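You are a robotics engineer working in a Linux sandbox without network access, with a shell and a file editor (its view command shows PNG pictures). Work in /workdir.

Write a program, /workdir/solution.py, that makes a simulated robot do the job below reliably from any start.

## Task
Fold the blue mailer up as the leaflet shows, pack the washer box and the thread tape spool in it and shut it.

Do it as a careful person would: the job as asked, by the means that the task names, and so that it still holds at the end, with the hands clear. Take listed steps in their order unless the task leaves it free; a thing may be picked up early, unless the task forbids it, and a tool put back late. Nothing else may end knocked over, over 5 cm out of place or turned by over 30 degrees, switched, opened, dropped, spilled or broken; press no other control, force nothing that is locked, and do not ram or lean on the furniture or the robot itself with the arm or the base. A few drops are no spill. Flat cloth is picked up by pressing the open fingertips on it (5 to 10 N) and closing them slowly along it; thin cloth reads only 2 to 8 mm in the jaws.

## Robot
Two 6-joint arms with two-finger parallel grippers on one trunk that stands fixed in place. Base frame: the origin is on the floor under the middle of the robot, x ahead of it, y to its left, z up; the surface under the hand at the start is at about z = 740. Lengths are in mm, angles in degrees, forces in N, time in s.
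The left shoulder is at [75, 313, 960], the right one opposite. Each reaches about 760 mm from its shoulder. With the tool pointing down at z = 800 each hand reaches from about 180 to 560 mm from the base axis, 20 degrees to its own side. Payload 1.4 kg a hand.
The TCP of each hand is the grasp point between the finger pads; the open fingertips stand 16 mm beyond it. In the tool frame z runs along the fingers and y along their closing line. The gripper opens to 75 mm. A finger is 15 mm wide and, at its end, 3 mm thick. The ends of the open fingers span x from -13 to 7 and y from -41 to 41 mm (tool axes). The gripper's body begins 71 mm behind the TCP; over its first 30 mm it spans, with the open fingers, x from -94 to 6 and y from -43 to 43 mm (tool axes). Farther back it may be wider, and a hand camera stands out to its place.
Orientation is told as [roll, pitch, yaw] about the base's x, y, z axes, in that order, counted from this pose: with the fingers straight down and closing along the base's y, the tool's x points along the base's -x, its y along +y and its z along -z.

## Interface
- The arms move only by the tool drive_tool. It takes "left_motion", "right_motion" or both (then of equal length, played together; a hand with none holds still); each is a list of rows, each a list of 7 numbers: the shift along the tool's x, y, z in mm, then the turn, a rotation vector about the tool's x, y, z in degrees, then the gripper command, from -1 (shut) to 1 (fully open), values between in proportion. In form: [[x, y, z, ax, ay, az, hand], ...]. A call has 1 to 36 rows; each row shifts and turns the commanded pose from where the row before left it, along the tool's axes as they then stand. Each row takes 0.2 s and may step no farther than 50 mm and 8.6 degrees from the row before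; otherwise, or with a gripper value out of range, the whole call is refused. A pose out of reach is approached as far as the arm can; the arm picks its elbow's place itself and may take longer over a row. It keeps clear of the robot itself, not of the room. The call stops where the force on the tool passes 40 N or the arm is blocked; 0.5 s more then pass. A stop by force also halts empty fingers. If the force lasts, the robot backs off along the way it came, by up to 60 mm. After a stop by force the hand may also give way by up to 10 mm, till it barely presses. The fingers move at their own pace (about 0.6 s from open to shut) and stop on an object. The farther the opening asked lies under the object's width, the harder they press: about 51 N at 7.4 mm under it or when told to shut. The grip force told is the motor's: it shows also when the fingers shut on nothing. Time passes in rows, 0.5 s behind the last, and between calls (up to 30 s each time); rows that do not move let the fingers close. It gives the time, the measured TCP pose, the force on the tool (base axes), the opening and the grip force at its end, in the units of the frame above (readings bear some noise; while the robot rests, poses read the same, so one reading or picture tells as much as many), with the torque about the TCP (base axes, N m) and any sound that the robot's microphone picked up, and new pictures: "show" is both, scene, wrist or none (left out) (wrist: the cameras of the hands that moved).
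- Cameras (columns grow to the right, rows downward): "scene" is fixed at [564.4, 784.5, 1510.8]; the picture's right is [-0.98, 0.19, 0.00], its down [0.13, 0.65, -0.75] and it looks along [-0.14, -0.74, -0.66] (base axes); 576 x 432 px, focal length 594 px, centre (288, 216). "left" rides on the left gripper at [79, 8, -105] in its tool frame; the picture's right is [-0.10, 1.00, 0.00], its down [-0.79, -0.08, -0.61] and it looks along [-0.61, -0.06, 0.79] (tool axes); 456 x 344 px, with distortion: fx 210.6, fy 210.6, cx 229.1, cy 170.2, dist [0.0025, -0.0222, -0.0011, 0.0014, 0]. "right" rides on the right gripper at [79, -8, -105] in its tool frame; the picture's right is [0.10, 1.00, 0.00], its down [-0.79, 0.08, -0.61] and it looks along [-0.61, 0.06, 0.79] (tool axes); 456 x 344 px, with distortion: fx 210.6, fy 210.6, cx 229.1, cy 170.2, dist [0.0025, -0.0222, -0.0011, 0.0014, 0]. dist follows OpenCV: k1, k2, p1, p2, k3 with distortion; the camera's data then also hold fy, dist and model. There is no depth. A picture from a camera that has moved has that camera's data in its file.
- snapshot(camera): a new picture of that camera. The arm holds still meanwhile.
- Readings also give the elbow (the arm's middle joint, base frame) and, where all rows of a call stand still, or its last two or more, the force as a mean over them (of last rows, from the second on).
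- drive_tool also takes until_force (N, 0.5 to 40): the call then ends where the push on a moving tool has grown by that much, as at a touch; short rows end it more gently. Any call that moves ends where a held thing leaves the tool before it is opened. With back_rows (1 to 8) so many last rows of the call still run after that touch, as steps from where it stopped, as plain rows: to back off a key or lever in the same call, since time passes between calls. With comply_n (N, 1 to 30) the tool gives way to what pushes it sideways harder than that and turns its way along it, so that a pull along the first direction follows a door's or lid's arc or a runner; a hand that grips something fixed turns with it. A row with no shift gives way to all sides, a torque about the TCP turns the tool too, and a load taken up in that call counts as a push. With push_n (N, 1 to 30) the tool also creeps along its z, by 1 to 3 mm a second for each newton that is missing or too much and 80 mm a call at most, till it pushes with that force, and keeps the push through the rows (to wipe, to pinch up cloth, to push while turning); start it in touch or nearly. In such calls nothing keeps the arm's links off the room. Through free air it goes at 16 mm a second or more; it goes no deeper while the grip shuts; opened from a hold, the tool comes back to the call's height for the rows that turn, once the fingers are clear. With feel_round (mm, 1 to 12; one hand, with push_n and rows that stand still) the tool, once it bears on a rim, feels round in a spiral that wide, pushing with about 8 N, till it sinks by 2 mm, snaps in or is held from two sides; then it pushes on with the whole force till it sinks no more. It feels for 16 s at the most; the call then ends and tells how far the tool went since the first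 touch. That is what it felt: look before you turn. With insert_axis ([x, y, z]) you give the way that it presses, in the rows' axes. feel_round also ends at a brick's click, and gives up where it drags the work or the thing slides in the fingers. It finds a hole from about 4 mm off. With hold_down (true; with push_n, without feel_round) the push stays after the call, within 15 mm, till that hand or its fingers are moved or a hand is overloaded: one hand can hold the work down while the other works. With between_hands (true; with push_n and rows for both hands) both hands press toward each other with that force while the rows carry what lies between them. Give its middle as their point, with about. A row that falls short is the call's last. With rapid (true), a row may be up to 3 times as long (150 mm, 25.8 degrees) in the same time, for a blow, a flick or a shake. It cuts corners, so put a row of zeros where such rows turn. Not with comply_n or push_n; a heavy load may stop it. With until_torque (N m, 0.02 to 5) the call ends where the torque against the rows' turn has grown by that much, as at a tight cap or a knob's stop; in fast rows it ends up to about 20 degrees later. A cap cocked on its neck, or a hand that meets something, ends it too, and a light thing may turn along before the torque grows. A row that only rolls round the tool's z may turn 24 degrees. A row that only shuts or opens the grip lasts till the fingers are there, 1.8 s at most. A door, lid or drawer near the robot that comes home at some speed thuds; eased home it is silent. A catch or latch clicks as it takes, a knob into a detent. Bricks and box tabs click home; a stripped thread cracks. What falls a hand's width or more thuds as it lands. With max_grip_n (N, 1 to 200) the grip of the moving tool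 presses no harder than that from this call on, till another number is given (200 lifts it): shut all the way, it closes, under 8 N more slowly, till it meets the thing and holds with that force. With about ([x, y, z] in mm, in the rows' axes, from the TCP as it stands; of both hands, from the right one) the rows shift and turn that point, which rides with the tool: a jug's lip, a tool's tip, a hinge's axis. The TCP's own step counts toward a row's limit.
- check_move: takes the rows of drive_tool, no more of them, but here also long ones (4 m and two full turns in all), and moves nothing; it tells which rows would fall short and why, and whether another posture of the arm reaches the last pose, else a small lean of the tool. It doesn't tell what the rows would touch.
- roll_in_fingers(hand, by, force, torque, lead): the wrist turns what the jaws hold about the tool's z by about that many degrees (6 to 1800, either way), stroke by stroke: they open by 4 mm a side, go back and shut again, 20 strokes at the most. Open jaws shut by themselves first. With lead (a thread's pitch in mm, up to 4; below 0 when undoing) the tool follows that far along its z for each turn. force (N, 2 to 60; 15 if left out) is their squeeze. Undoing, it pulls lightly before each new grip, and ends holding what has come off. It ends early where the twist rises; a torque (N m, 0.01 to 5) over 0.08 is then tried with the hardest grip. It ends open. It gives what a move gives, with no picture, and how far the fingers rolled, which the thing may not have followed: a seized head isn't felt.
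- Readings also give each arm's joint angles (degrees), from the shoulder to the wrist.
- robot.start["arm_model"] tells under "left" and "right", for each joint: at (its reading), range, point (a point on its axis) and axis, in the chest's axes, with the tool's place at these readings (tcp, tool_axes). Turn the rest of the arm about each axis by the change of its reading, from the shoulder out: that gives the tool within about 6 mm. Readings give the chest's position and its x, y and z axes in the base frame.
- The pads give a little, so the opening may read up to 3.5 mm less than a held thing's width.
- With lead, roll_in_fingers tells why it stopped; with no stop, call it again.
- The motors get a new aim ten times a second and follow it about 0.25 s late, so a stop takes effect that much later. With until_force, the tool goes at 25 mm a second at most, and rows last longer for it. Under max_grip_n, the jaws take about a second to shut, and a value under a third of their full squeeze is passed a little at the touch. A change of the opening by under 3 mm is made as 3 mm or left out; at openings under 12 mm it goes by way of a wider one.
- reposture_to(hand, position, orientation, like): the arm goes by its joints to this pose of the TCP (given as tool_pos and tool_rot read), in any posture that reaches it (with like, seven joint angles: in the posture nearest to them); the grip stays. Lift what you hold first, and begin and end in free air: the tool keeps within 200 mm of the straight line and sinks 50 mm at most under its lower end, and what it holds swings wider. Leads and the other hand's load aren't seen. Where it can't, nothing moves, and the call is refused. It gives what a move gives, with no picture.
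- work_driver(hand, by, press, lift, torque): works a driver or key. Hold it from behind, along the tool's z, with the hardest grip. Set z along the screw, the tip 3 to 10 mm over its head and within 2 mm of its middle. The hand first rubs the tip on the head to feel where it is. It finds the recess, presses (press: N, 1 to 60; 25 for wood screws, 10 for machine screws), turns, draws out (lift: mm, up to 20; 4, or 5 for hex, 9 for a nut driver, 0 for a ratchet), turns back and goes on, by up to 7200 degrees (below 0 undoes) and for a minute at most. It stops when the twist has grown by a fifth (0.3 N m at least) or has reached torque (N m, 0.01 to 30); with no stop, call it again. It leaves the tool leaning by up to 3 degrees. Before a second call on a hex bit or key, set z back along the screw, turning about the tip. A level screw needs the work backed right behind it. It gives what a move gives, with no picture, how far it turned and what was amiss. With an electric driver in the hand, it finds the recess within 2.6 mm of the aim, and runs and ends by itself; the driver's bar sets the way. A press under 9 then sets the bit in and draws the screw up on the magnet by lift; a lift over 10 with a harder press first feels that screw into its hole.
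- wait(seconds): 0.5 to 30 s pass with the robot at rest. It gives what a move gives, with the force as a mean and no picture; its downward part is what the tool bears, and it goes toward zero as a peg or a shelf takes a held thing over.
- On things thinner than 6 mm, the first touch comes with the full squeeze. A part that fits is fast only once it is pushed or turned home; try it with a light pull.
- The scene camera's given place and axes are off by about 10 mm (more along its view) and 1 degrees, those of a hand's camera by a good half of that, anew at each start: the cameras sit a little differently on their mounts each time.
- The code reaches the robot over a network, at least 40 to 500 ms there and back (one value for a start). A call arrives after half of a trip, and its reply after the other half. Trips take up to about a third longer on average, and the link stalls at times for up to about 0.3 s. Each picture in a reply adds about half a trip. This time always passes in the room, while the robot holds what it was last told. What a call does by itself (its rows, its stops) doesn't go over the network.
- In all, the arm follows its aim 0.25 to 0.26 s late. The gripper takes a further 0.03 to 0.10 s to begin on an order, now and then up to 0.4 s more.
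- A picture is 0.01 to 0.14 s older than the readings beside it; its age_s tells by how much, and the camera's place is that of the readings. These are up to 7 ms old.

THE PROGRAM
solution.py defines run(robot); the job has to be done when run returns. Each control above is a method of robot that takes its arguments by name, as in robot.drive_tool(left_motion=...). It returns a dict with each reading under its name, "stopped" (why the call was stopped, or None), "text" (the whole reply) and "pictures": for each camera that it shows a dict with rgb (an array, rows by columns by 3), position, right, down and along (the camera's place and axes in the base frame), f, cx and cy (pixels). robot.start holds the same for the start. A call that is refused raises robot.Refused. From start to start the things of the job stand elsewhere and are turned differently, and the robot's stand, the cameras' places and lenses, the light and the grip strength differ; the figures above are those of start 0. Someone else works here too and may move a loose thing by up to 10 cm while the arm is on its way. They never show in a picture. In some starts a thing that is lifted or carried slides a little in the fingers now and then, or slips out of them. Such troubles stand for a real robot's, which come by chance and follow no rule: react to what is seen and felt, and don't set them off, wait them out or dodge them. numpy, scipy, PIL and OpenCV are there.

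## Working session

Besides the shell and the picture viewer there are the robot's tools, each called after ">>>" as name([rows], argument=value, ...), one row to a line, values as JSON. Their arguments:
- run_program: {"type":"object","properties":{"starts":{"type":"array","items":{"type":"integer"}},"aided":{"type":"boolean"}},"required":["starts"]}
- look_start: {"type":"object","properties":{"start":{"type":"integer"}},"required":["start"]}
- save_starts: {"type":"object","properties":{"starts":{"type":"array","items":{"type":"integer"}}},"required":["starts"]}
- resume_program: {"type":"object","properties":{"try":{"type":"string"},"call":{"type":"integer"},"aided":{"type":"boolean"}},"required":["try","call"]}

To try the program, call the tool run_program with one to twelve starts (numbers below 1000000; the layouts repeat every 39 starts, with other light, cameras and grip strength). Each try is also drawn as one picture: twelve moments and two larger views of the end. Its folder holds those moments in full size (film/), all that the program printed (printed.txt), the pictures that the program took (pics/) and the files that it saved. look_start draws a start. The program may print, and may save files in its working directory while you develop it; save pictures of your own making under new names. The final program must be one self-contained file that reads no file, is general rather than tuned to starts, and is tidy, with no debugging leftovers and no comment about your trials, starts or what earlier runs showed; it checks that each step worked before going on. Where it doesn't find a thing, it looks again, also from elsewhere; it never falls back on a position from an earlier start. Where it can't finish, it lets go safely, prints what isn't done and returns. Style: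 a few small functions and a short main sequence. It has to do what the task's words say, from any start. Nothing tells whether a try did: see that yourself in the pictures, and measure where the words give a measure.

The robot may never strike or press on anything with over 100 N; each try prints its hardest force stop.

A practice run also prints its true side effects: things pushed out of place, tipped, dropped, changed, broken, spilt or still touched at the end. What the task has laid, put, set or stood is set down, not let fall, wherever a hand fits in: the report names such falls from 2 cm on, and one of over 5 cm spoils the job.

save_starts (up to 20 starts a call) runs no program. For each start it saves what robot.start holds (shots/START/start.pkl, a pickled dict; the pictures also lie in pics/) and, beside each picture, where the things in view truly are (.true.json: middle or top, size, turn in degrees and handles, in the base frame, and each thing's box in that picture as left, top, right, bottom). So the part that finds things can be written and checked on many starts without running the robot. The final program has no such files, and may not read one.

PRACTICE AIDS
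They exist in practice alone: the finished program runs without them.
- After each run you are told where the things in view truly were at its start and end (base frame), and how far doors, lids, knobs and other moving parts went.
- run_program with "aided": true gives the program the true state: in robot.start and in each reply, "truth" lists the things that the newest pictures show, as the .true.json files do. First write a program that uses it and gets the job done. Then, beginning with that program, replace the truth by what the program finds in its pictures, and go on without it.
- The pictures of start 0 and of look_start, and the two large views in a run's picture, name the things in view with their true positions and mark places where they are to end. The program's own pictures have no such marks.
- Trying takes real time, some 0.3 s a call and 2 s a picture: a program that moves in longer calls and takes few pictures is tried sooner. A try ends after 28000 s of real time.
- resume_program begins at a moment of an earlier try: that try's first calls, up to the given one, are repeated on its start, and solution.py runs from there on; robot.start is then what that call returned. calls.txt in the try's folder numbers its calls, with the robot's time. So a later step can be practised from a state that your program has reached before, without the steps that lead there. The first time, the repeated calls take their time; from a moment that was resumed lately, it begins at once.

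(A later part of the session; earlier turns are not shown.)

```bash
cd /workdir; cat src/core.py src/model.py
```

```text
import re
from itertools import product

import cv2
import numpy as np
from numpy.linalg import inv, norm
from scipy.optimize import least_squares
from scipy.spatial import cKDTree
from scipy.spatial.transform import Rotation

TABLE = 740.0
UP = np.array([0, 0, 1.0])


# ---------------------------------------------------------------- geometry

def sin(degrees):
    return np.sin(np.radians(degrees))


def cos(degrees):
    return np.cos(np.radians(degrees))


def unit(v):
    return np.asarray(v, float) / norm(v)


def turn(axis, degrees):
    return cv2.Rodrigues(np.radians(degrees) * np.asarray(axis, float))[0]


def rotvec(R):
    return Rotation.from_matrix(R).as_rotvec(degrees=True)


def frame(R=np.eye(3), p=(0, 0, 0)):
    T = np.eye(4)
    T[:3, :3], T[:3, 3] = R, p
    return T


def twist(v):
    """The frame shifted by v[:3] (mm) and turned by the rotation vector v[3:] (degrees)."""
    return frame(turn(v[3:], 1), v[:3])


def hinge(point, axis, degrees):
    """The turn about an axis through this point."""
    R = turn(axis, degrees)
    return frame(R, point - R @ point)


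def flat(x, y, yaw):
    """A frame that lies on the table."""
    return frame(turn(UP, yaw), [x, y, TABLE])


def place(T):
    """x, y and yaw of a frame."""
    return np.array([T[0, 3], T[1, 3], np.degrees(np.arctan2(T[1, 0], T[0, 0]))])


def apply(T, points):
    return np.asarray(points, float) @ T[:3, :3].T + T[:3, 3]


def pointing(z, x):
    """The orientation with the fingers along z and the camera's side toward x."""
    z = unit(z)
    x = unit(x - z * np.dot(x, z))
    return np.c_[x, np.cross(z, x), z]


# ---------------------------------------------------------------- arms
# A side, of the robot or of the mailer, is 1 (right) or -1 (left).

NAME = {1: "right", -1: "left"}
JOINT_RANGE = np.array([[-148, 173], [-88, 118], [2, 175], [-88, 88], [2, 178], [-118, 118]], float)
JOINT_STIFFNESS = np.radians([80, 80, 80, 10, 10, 10]) * 1000      # N mm per degree
JOINT_LAG = np.array([.2, .65, .6, .3, .3, .35])                   # degrees that friction holds a joint back
TIP = frame(p=[0, 0, 16])                                          # the fingertips' frame in the tool's


def shoulder(side):
    return np.array([60, -300 * side, 960.])


def forward(side, q):
    """The fingertip frame at the joint angles q, and its Jacobian (mm and radians per radian)."""
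    chain = (([0, 0, side], q[0], [20, 0, 0]), ([0, 1, 0], q[1], [0, 0, 264]),
             ([0, 1, 0], q[2] - 90, [245, 0, 60]), ([0, 1, 0], q[3], [74, 0, 0]),
             ([0, 0, -side], q[4] - 90, [0, 0, 0]), ([side, 0, 0], q[5], [182.3, 0, -44]))
    R, p, axes, points = np.eye(3), shoulder(side), [], []
    for axis, angle, link in chain:
        axes.append(R @ axis)
        points.append(p)
        R = R @ turn(axis, angle)
        p = p + R @ link
    return frame(R @ [[0, 0, 1], [0, 1, 0], [-1, 0, 0]], p), np.c_[np.cross(axes, p - np.array(points)), axes].T


def inverse(side, T):
    """The joint angles that put the fingertip frame at T."""
    w, fore = apply(T, [-44, 0, -182.3]) - shoulder(side), np.hypot(245, 60)
    heading = np.degrees(np.arctan2(w[1], w[0]))
    R = turn(UP, -heading) @ T[:3, :3]
    pitch = 90 - np.degrees(np.arctan2(R[0, 2], -R[2, 2]))
    swing = np.degrees(np.arcsin(R[1, 2]))
    R = (turn([0, 1, 0], pitch) @ turn(UP, swing)).T @ R
    r, z = np.hypot(w[0], w[1]) - 20 - 74 * cos(pitch), w[2] + 74 * sin(pitch)
    bend = np.arccos(np.clip((r * r + z * z - 264 ** 2 - fore ** 2) / (2 * 264 * fore), -1, 1))
    lean = np.degrees(np.arctan2(r, z) - np.arctan2(fore * np.sin(bend), 264 + fore * np.cos(bend)))
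    elbow = np.degrees(bend + np.arctan2(60, 245))
    return np.array([side * heading, lean, elbow, pitch - lean - elbow + 90, 90 - side * swing,
                     side * np.degrees(np.arctan2(R[2, 1], R[1, 1]))])


FINGER = np.array([[0, 2, 8, 16, 26, 36, 46, 56, 87],              # from the tip: distance, thickness, width
                   [3, 3.4, 4.5, 5.9, 7.6, 11.6, 15.8, 20, 27], [10, 12, 18, 26, 35, 43, 52, 60, 78]]).T


def finger_parts(gap):
    """The fingers as convex sets of points in the fingertip frame."""
    sections = np.array([[[6, gap / 2, -d], [6, gap / 2 + thick, -d], [6 - wide, gap / 2 + d / 22, -d]]
                         for d, thick, wide in FINGER])
    return [sections[i:i + 2].reshape(-1, 3) * [1, s, 1] for i in range(len(FINGER) - 1) for s in (1, -1)]


def block(low, high):
    return np.array(list(product(*np.linspace(low, high, 3).T)))


HAND = [block([-94, -43, -117], [6, 43, -87]), block([-76, -30, -240], [-12, 30, -117]),      # palm, wrist, camera
        block([60, -18, -146], [100, 18, -110])]


def leeway(side, T):
    """How many degrees, or their like, the arm keeps at T from its joints' ends, a stretched elbow and the trunk."""
    q, hand = inverse(side, T), apply(T, np.vstack(HAND))
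    trunk = norm(np.maximum(abs(hand - [30, 0, 855]) - [120, 430, 40], 0), axis=1).min()
    return min(*(q - JOINT_RANGE[:, 0]), *(JOINT_RANGE[:, 1] - q), (q[2] - 22) / 2, (trunk - 40) / 2)


def apart(T, U):
    """How far the hands at these two poses keep from each other."""
    return cKDTree(apply(T, np.vstack(HAND))).query(apply(U, np.vstack(HAND)))[0].min()


class Aim:
    """Where the fingertips are to be, how far open, and the force and torque (N mm) that they are to exert."""

    def __init__(self, pose, gap, load=np.zeros(6), pace=30):
        self.pose, self.gap, self.load, self.pace = pose, gap, load, pace

    def shifted(self, by, pace=35):
        return Aim(frame(p=by) @ self.pose, self.gap, pace=pace)

    def backed(self, distance, pace=35):
        return self.shifted(-distance * self.pose[:3, 2], pace)

    def opened(self, gap):
        return Aim(self.pose, gap, pace=self.pace)


def aim(F, point, wrist, camera, gap=0, other=None, force=(0, 0, 0), torque=(0, 0, 0), pace=20):
    """An aim told in the frame F, which may be mirrored, by the directions in which wrist and camera lie.
    The point is between the fingertips or, given the direction of the other finger, at one of them."""
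    A = F[:3, :3]
    R, point = pointing(-A @ wrist, A @ camera), apply(F, point)
    if other is not None:
        point = point + R[:, 1] * np.sign(R[:, 1] @ A @ other) * gap / 2
    return Aim(frame(R, point), gap, np.r_[A @ force, np.linalg.det(A) * A @ torque], pace)


class Arm:
    """Turns aims into rows, making up for the joints' misreading, friction and softness."""

    def __init__(self, side, reply):
        self.side, self.name, self.errors, self.lead, self.cast = side, NAME[side], np.zeros(15), np.zeros(6), .31
        self.read(reply)
        self.restart(min(self.opening, 75))
        seen = reply["pictures"][self.name]
        self.mount = inv(self.reading) @ frame(np.c_[seen["right"], seen["down"], seen["along"]], seen["position"])

    def read(self, reply):
        R = Rotation.from_euler("xyz", reply[self.name + "_tool_rot"], degrees=True).as_matrix()
        self.reading = frame(R @ np.diag([-1, 1, -1]), reply[self.name + "_tool_pos"]) @ TIP
        self.q, self.opening = inverse(self.side, self.reading), reply[self.name + "_opening"]

    def restart(self, gap):
        self.command, self.wanted, self.aim = self.reading, self.q, Aim(self.pose(), gap)

    def stand(self):
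        """How the whole arm truly stands off its place."""
        return frame(p=shoulder(self.side)) @ twist(self.errors[6:12]) @ frame(p=-shoulder(self.side))

    def pose(self, q=None):
        return self.stand() @ forward(self.side, (self.q if q is None else q) + self.errors[:6])[0]

    def joints(self, pose):
        return inverse(self.side, inv(self.stand()) @ pose) - self.errors[:6]

    def count(self, aim):
        """How many rows the way to this aim takes."""
        way = inv(self.pose(self.wanted)) @ aim.pose
        turned = max(norm(rotvec(way[:3, :3])), *abs(self.joints(aim.pose) - self.wanted)[4:])
        return int(max(norm(way[:3, 3]) / aim.pace, turned / min(7, aim.pace / 2),
                       norm(aim.load[:3] - self.aim.load[:3]) / 3)) + 1

    def rows(self, aim, count):
        rows, ends = [], (np.r_[self.wanted, self.aim.load, self.aim.gap], np.r_[self.joints(aim.pose), aim.load, aim.gap])
        for q, load, gap in (np.split(v, [6, 12]) for v in np.linspace(*ends, count + 1)[1:]):
            self.lead = np.clip(self.lead + 4 * (q - self.wanted), -JOINT_LAG, JOINT_LAG)
            strain = forward(self.side, q)[1].T @ load / JOINT_STIFFNESS
            step = TIP @ inv(self.command) @ forward(self.side, q + self.lead + strain)[0] @ inv(TIP)
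            step = np.r_[step[:3, 3], rotvec(step[:3, :3])]
            step /= max(1, norm(step[:3]) / 49, norm(step[3:]) / 8.5)
            self.command, self.wanted = self.command @ inv(TIP) @ twist(step) @ TIP, q
            rows.append(np.r_[step, np.clip(gap / 37.5 - 1, -1, 1)].tolist())
        self.aim = aim
        return rows


# ---------------------------------------------------------------- the mailer
# Its frame lies under the middle of the floor panel, with x to the right and y toward the lid.
# A wall is 1 (back) or -1 (front).

THICK = 3.0
WALL = {1: "back", -1: "front"}


def mirrored(points):
    return [(-x, y) for x, y in points[::-1]]


def build_panels():
    """name -> (parent, point on the crease, crease axis, outline), in the flat blank's frame."""
    across = {
        "floor": (None, 0, [(88.2, -53.9), (88.2, 53.9)]),
        "front": ("floor", -53.9, [(0.1, -100.9), (5.5, -102.4), (9.5, -106.4), (11, -111.9), (85, -111.9),
                                   (85, -53.9)]),
        "back": ("floor", 53.9, [(85, 53.9), (85, 111.9)]),
        "lid": ("back", 111.9, [(77, 111.9), (77, 216.6)]),
        "flap": ("lid", 216.6, [(73, 216.6), (73, 244), (71, 254), (65.4, 262.4), (57, 268), (47, 270)]),
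    }
    ear = [(85, 57.5), (131, 57.5), (134.6, 61), (134.6, 94), (110, 108), (85, 110)]
    sides = {
        "outer": ("floor", 88.2, [(88.2, -54.5), (146.2, -54.5), (146.2, 54.5), (88.2, 54.5)]),
        "top": ("outer", 146.2, [(146.2, -51), (153.2, -51), (153.2, 51), (146.2, 51)]),
        "inner": ("top", 153.2, [(153.2, -51), (208, -48), (208, 48), (153.2, 51)]),
        "front ear": ("front", 85, [(x, -y) for x, y in ear[::-1]]),
        "back ear": ("back", 85, ear),
        "wing": ("lid", 77, [(77, 114), (87, 117), (97, 123), (108, 133), (118, 146), (126, 160), (126, 193),
                             (77, 210)]),
    }
    panels = {name: (parent, (0, y), (np.sign(y), 0), half + mirrored(half))
              for name, (parent, y, half) in across.items()}
    for side in NAME:
        for name, (parent, x, outline) in sides.items():
            panels[named(side, name)] = (named(side, parent) if parent in sides else parent, (side * x, 0),
                                         (0, -side), outline if side > 0 else mirrored(outline))
    return panels


def named(side, part):
    return f"{NAME[side]} {part}"


def panel_at(points):
    """Which panel, counted from 1, lies at these points of the flat blank."""
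    i = np.clip(np.nan_to_num(points[..., :2]) * 2 + 600, 0, 1199).round().astype(int)
    return LAYOUT[i[..., 1], i[..., 0]]


def build_rims():
    """The panels' outlines in short pieces: each piece's panel, its two ends and its outward normal."""
    layout, pieces = np.zeros((1200, 1200), np.uint8), []
    for index, (*_, outline) in enumerate(PANELS.values()):
        corners = np.c_[outline, np.zeros(len(outline))]
        cv2.fillPoly(layout, [np.int32(corners[:, :2] * 2 + 600.5)], index + 1)
        for a, b in zip(corners, np.roll(corners, -1, 0)):
            line = np.linspace(a, b, int(norm(b - a) / 9) + 2)
            pieces += [(index, p, q, np.cross(unit(b - a), UP)) for p, q in zip(line, line[1:])]
    return layout, *map(np.array, zip(*pieces))


PANELS = build_panels()
LAYOUT, RIM_PANEL, RIM_START, RIM_END, RIM_NORMAL = build_rims()
RIM_CORNERS = np.stack([RIM_START, RIM_END, RIM_END + THICK * UP, RIM_START + THICK * UP], 1)
RIM_IS_CUT = panel_at((RIM_START + RIM_END) / 2 + RIM_NORMAL) == 0


def panel_frames(angles):
    """Where each panel's flat coordinates lie in the mailer's frame, at these crease angles."""
    frames = {None: np.eye(4)}
    for name, (parent, point, axis, _) in PANELS.items():
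        frames[name] = frames[parent] @ hinge([*point, THICK / 2], [*axis, 0], angles.get(name, 0))
    return np.array([frames[name] for name in PANELS])
```

```bash
cd /workdir; cat src/vision.py
```

```text
# ---------------------------------------------------------------- vision

def shrunk(image, factor):
    return cv2.resize(image, None, fx=1 / factor, fy=1 / factor, interpolation=cv2.INTER_AREA)


def grown(mask, by):
    disc = cv2.getStructuringElement(cv2.MORPH_ELLIPSE, (2 * by + 1, 2 * by + 1))
    return cv2.dilate(np.uint8(mask), disc) > 0


class View:
    """A hand's picture, rid of distortion. Pixels that a hand or the dark robot covers count as unknown."""

    def __init__(self, arm, other, picture):
        self.arm, self.q, self.gap = arm, arm.q, arm.opening
        self.K = np.array([[picture["f"], 0, picture["cx"]], [0, picture["fy"], picture["cy"]], [0, 0, 1]])
        self.rgb = cv2.undistort(picture["rgb"], self.K, np.array(picture["dist"]))
        to_camera = inv(self.pose()) @ other.pose()
        hands = [apply(inv(arm.mount), part) for part in finger_parts(self.gap) + HAND[:1]]
        hands += [apply(to_camera, part) for part in finger_parts(other.opening) + HAND]
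        dark = (self.rgb.max(2) < 60) & (self.tint(2, 0) < arm.cast - .25)
        hidden = (self.paint(hands) > 0) | (cv2.blur(np.float32(dark), (5, 5)) > .7) | ~self.rgb.any(2)
        self.known = np.float32(~grown(hidden, 4))

    def tint(self, a, b):
        """By what share one colour channel outweighs another."""
        rgb = cv2.GaussianBlur(np.float32(self.rgb), (0, 0), .6)
        return (rgb[..., a] - rgb[..., b]) / (rgb[..., a] + rgb[..., b] + 6)

    def matte(self, mask):
        """The mask with soft edges, where the colour is a mixture of the colours on either side."""
        def around(core):
            core = np.float32(core)[..., None]
            return cv2.GaussianBlur(rgb * core, (0, 0), 1.5) / (cv2.GaussianBlur(core, (0, 0), 1.5)[..., None] + 1e-9)
        rgb = np.float32(self.rgb)
        inner, outer = around(mask), around(~grown(mask, 1) | ~mask & ~grown(~grown(mask, 1), 2))
        share = ((rgb - outer) * (inner - outer)).sum(2) / (((inner - outer) ** 2).sum(2) + 1)
        return np.float32(np.where(grown(mask, 2) & grown(~mask, 1), np.clip(share, 0, 1), mask))

    def blue(self):
        return self.matte(self.tint(2, 0) > self.arm.cast - .18)

    def pose(self):
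        return self.arm.pose(self.q) @ frame(turn(self.arm.errors[12:], 1)) @ self.arm.mount

    def pixels(self, points, zoom=1):
        """Where points in the camera's frame show."""
        rays = points[..., :2] / np.maximum(points[..., 2:], 8)
        return (rays * self.K.diagonal()[:2] + self.K[:2, 2] + .5) * zoom - .5

    def canvas(self, zoom):
        return np.zeros(np.int32(np.array(self.rgb.shape[:2]) * zoom), np.uint8)

    def paint(self, solids, zoom=1):
        """The silhouette of convex sets of points in the camera's frame."""
        image = self.canvas(zoom)
        for solid in solids:
            if solid[:, 2].max() > 8:
                cv2.fillPoly(image, [cv2.convexHull(np.int32(self.pixels(solid, zoom) * 16))], 255, shift=4)
        return image

    def paint_mailer(self, frames, zoom=1):
        """Where panels, placed in the camera's frame, would show blue: on their faces, but not on cut edges."""
        own = frames[RIM_PANEL]
        corners = RIM_CORNERS @ own[:, :3, :3].transpose(0, 2, 1) + own[:, None, :3, 3]
        pixels, image = np.int32(self.pixels(corners, zoom) * 16), self.canvas(zoom)
        middles, back = corners.mean(1), inv(frames)
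        for index, height in enumerate(back[:, 2, 3]):
            cv2.fillPoly(image, [pixels[RIM_PANEL == index, 3 if height > THICK / 2 else 0]], 255, shift=4)
        cuts = np.flatnonzero(RIM_IS_CUT & (np.einsum("nij,nj,ni->n", own[:, :3, :3], RIM_NORMAL, middles) < 0))
        rays, eye = middles[cuts] @ back[:, :3, :3].transpose(0, 2, 1), back[:, None, :3, 3]
        reach, panels = (THICK / 2 - eye[..., 2]) / (rays[..., 2] + 1e-9), np.arange(len(frames))[:, None]
        hides = (reach > 0) & (reach < .99) & (panel_at(eye + reach[..., None] * rays) == panels + 1)
        cv2.fillPoly(image, pixels[cuts[~(hides & (panels != RIM_PANEL[cuts])).any(0)]], 0, shift=4)
        return image

    def from_above(self, image, height=0):
        """An image of this view as it maps onto the table's grid."""
        points = apply(inv(self.pose()), GRID + height * UP)
        mapped = cv2.remap(np.float32(image), np.float32(self.pixels(points)), None, cv2.INTER_LINEAR)
        return mapped * (points[..., 2] > 8)


def align(scenes, spread, step, blurs):
    """The parameters, expected within spread of zero, with which painted images match seen ones best, and the
    information that the images give on them. A scene is a seen image, where it is known, a function that paints
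    it and the parameters that this takes. A step moves the painted edges by about a pixel."""
    v, prior = np.zeros(len(spread)), np.diag(np.power(spread, -2.))
    for blur in blurs:
        information, pull = np.zeros_like(prior), -prior @ v
        for seen, known, paint, used in scenes:
            def painted(change=0):
                return shrunk(paint((v + change)[used], 4 / blur), 4) * weight / 255

            def soft(image):
                return cv2.GaussianBlur(image, (0, 0), 1).ravel()
            weight = shrunk(known, blur)
            miss = soft(shrunk(seen * known, blur) - painted())
            J = np.array([soft(painted(h) - painted(-h)) / h.sum() / 2 for h in np.diag(step)[used] * blur / 2])
            weighted = J * .5 * min(blur, 3) ** 3 / (1 + (miss / .35) ** 2) ** 2
            information[np.ix_(used, used)] += weighted @ J.T
            pull[used] += weighted @ miss
        v = v + np.linalg.solve(information + prior, pull)
    return v, information


def find_mount(views):
    """Where the camera truly sits on the hand, from the open fingers, which are dark in all these views."""
    view, light = views[0], np.float32(np.max([v.rgb.max(2) for v in views], 0))
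    parts, mount = finger_parts(view.gap)[:-2], view.arm.mount
    around, within = (f(cv2.blur(light, (2, 2)), np.ones((7, 7))) for f in (cv2.dilate, cv2.erode))
    dark = np.where(around - within > 60, np.clip((around - light) / (around - within + 1), 0, 1), light < 110)
    known = grown(view.paint([apply(inv(mount), part) for part in parts[:-4]]), 22)
    known[int(len(known) * .62):] = False

    def paint(v, zoom):
        return view.paint([apply(inv(mount @ twist(v)), part) for part in parts], zoom)
    v, _ = align([(np.float32(dark), np.float32(known), paint, range(6))], [5, 5, 5, .5, .5, .5],
                 [.7, .7, 1.5, .3, .3, .8], (8, 8, 8, 4, 4, 2, 2, 1, 1, 1))
    return mount @ twist(v)


def mismatch(views, pose, angles):
    """The share of the seen and the expected blue that fails to coincide."""
    frames, off, total = pose @ panel_frames(angles), 0, 1
    for view in views:
        expected = shrunk(view.paint_mailer(inv(view.pose()) @ frames), 2) / 255
        seen, known = shrunk(view.blue(), 2), shrunk(view.known, 2)
        off += (known * (seen - expected) ** 2).sum()
        total += (known * np.maximum(seen, expected)).sum()
    return off / total


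def fit_mailer(views, pose, angles, doubts):
    """The mailer's pose on the table and its crease angles, of which those in doubts may be off by so much."""
    n = 3 + len(doubts)

    def state(v):
        return pose @ twist([*v[:2], 0, 0, 0, v[2]]), {**angles, **{c: angles[c] + d for c, d in zip(doubts, v[3:])}}

    def scene(index, view):
        def paint(v, zoom):
            placed, bent = state(v)
            return view.paint_mailer(twist(v[n:]) @ to_camera @ placed @ panel_frames(bent), zoom)
        to_camera = inv(view.pose())
        return view.blue(), view.known, paint, np.r_[:n, n + 6 * index:n + 6 * index + 6]
    v, _ = align([scene(*each) for each in enumerate(views)],
                 [30, 30, 12, *doubts.values()] + [1, 1, 1, .25, .25, .25] * len(views),
                 [1.5, 1.5, .7] + [2] * len(doubts) + [1.5, 1.5, 3, .3, .3, .7] * len(views), (8, 8, 8, 4, 4, 2, 2, 1))
    return state(v)


def sight(view, pose):
    """The flat blank's frame as the camera sees it, and the information on that."""
    seen, frames = inv(view.pose()) @ pose, panel_frames({})
    scene = view.blue(), view.known, lambda v, zoom: view.paint_mailer(seen @ twist(v) @ frames, zoom), range(6)
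    v, information = align([scene], [20, 20, 10, 2.5, 2.5, 4], [1.2, 1.2, 1.5, .6, .6, .5], (8, 8, 8, 8, 4, 4, 2, 2, 1, 1))
    return seen @ twist(v), information


ERROR_SPREAD = np.array([.4, 1, 1, 2, .8, 2.5, 3, 3, 3, .3, .7, .2, .3, .3, .3])      # joints, stand, camera's turn


def calibrate(arms, views, pose):
    """Sets the arms' errors so that all views agree on the flat blank, and gives its pose."""
    sights = []
    for view in views:
        seen, information = sight(view, pose)
        doubt = 1.5 * inv(information + 1e-4 * np.eye(6)) + np.diag([1, 1, 1, .2, .2, .2]) ** 2
        sights.append((view, seen, np.linalg.cholesky(inv(doubt)).T))

    def misses(v):
        arms[1].errors, arms[-1].errors = v[:15], v[15:30]
        offs = [(inv(view.pose() @ seen) @ flat(*v[30:]), weight) for view, seen, weight in sights]
        return np.ravel([weight @ np.r_[off[:3, 3], rotvec(off[:3, :3])] for off, weight in offs])
    v, prior = np.r_[arms[1].errors, arms[-1].errors, place(pose)], np.diag([*ERROR_SPREAD ** -2] * 2 + [0] * 3)
    miss = misses(v)
    J = np.array([misses(v + h) - miss for h in np.eye(33) / 10]) * 10
    for usual in (300, 100, 30, 20, 20, 20, 20):
        weighted = J / np.repeat(1 + ((miss.reshape(-1, 6) ** 2).sum(1) / usual) ** 2, 6)
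        v = v - np.linalg.solve(weighted @ J.T + prior, weighted @ miss + prior @ v)
        miss = misses(v)
    return flat(*v[30:])


# ---------------------------------------------------------------- the table, as a grid of cells

CELL = 4
GRID = np.dstack([*np.mgrid[60:860:CELL, -640:760:CELL], np.full((200, 350), TABLE)])


def mosaic(views, images, height=0):
    """The mean of these views' images on the table's grid, and where any of them knows the table."""
    weights = [v.from_above(v.known, height) / norm(GRID - v.pose()[:3, 3], axis=2) ** 4 for v in views]
    total = sum(weights)
    return sum(w * v.from_above(i, height) for w, v, i in zip(weights, views, images)) / (total + 1e-20), total > 0


def footprint(pose):
    """The cells that the flat blank covers at this pose."""
    return panel_at(apply(inv(pose), GRID)) > 0


def find_blank(views):
    """The rough pose of the flat blank, by its outline in the views' blue, or None."""
    blue, known = mosaic(views, [v.blue() for v in views])
    around = np.dstack([*np.mgrid[-280:281:CELL, -280:281:CELL], np.zeros((141, 141))])
    best = (0, None)
    for yaw in range(-180, 180, 4):
        shape = np.float32(panel_at(around @ turn(UP, yaw)) > 0)
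        score = cv2.filter2D(np.float32((2 * blue - 1) * known), -1, shape / shape.sum(), borderType=0)
        best = max(best, (score.max(), flat(*GRID.reshape(-1, 3)[score.argmax(), :2], yaw)), key=lambda b: b[0])
    return best[1] if best[0] > .35 else None


def wood(view, ring):
    """How much each pixel looks like the table's top in this ring of cells, which is yellower than the floor."""
    _, green, blue = cv2.split(cv2.blur(np.float32(view.rgb), (3, 3)))
    yellow, tint = green - blue, view.tint(1, 2)
    seen = ring & (view.from_above(view.known) > .9) & (view.from_above(yellow) > 15)
    if seen.sum() < 400:
        return None
    level, hue = (np.percentile(view.from_above(image)[seen], 65) for image in (yellow, tint))
    return np.clip(yellow / level * 2.5 - 1.1, 0, 1) * (tint < hue + .08)


class Table:
    """The table's near edge, and how far each cell lies from any edge or large thing."""

    def __init__(self, views, blank):
        under = grown(footprint(blank), 3)
        tops = {view: top for view in views if (top := wood(view, grown(under, 25) & ~under)) is not None}
        free = under | (mosaic(tops, tops.values())[0] > .4)
        self.room = CELL * cv2.distanceTransform(np.uint8(~grown(~grown(~grown(~free, 2), 13), 11)), cv2.DIST_L2, 5)
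        for _ in range(2):
            top, known = mosaic(tops, tops.values())
            used = known & ~under & (norm(GRID - blank[:3, 3], axis=2) < 520)
            self.inward, self.edge = max(self.edges(GRID[used], top[used]), key=lambda edge: edge[0])[1:]
            tops = {view: top for view, top in tops.items() if self.depth(view.pose()[:3, 3]) > 0} or tops

    @staticmethod
    def edges(points, top):
        """For each direction, the sharpest step from no table to table along it."""
        for heading in range(-80, 81):
            inward = np.array([cos(heading), sin(heading), 0])
            bins = np.int32(np.clip(points @ inward / CELL, 0, 150))
            sums, counts = (np.convolve(np.bincount(bins, w, 151), np.ones(5), "valid") for w in (top, None))
            steps = (sums[5:] / (counts[5:] + 60) + (counts[:-5] - sums[:-5]) / (counts[:-5] + 60))[10:120]
            yield steps.max(), inward, (steps.argmax() + 15) * CELL

    def depth(self, points):
        """How far points lie within the near edge."""
        return np.asarray(points) @ self.inward - self.edge
```

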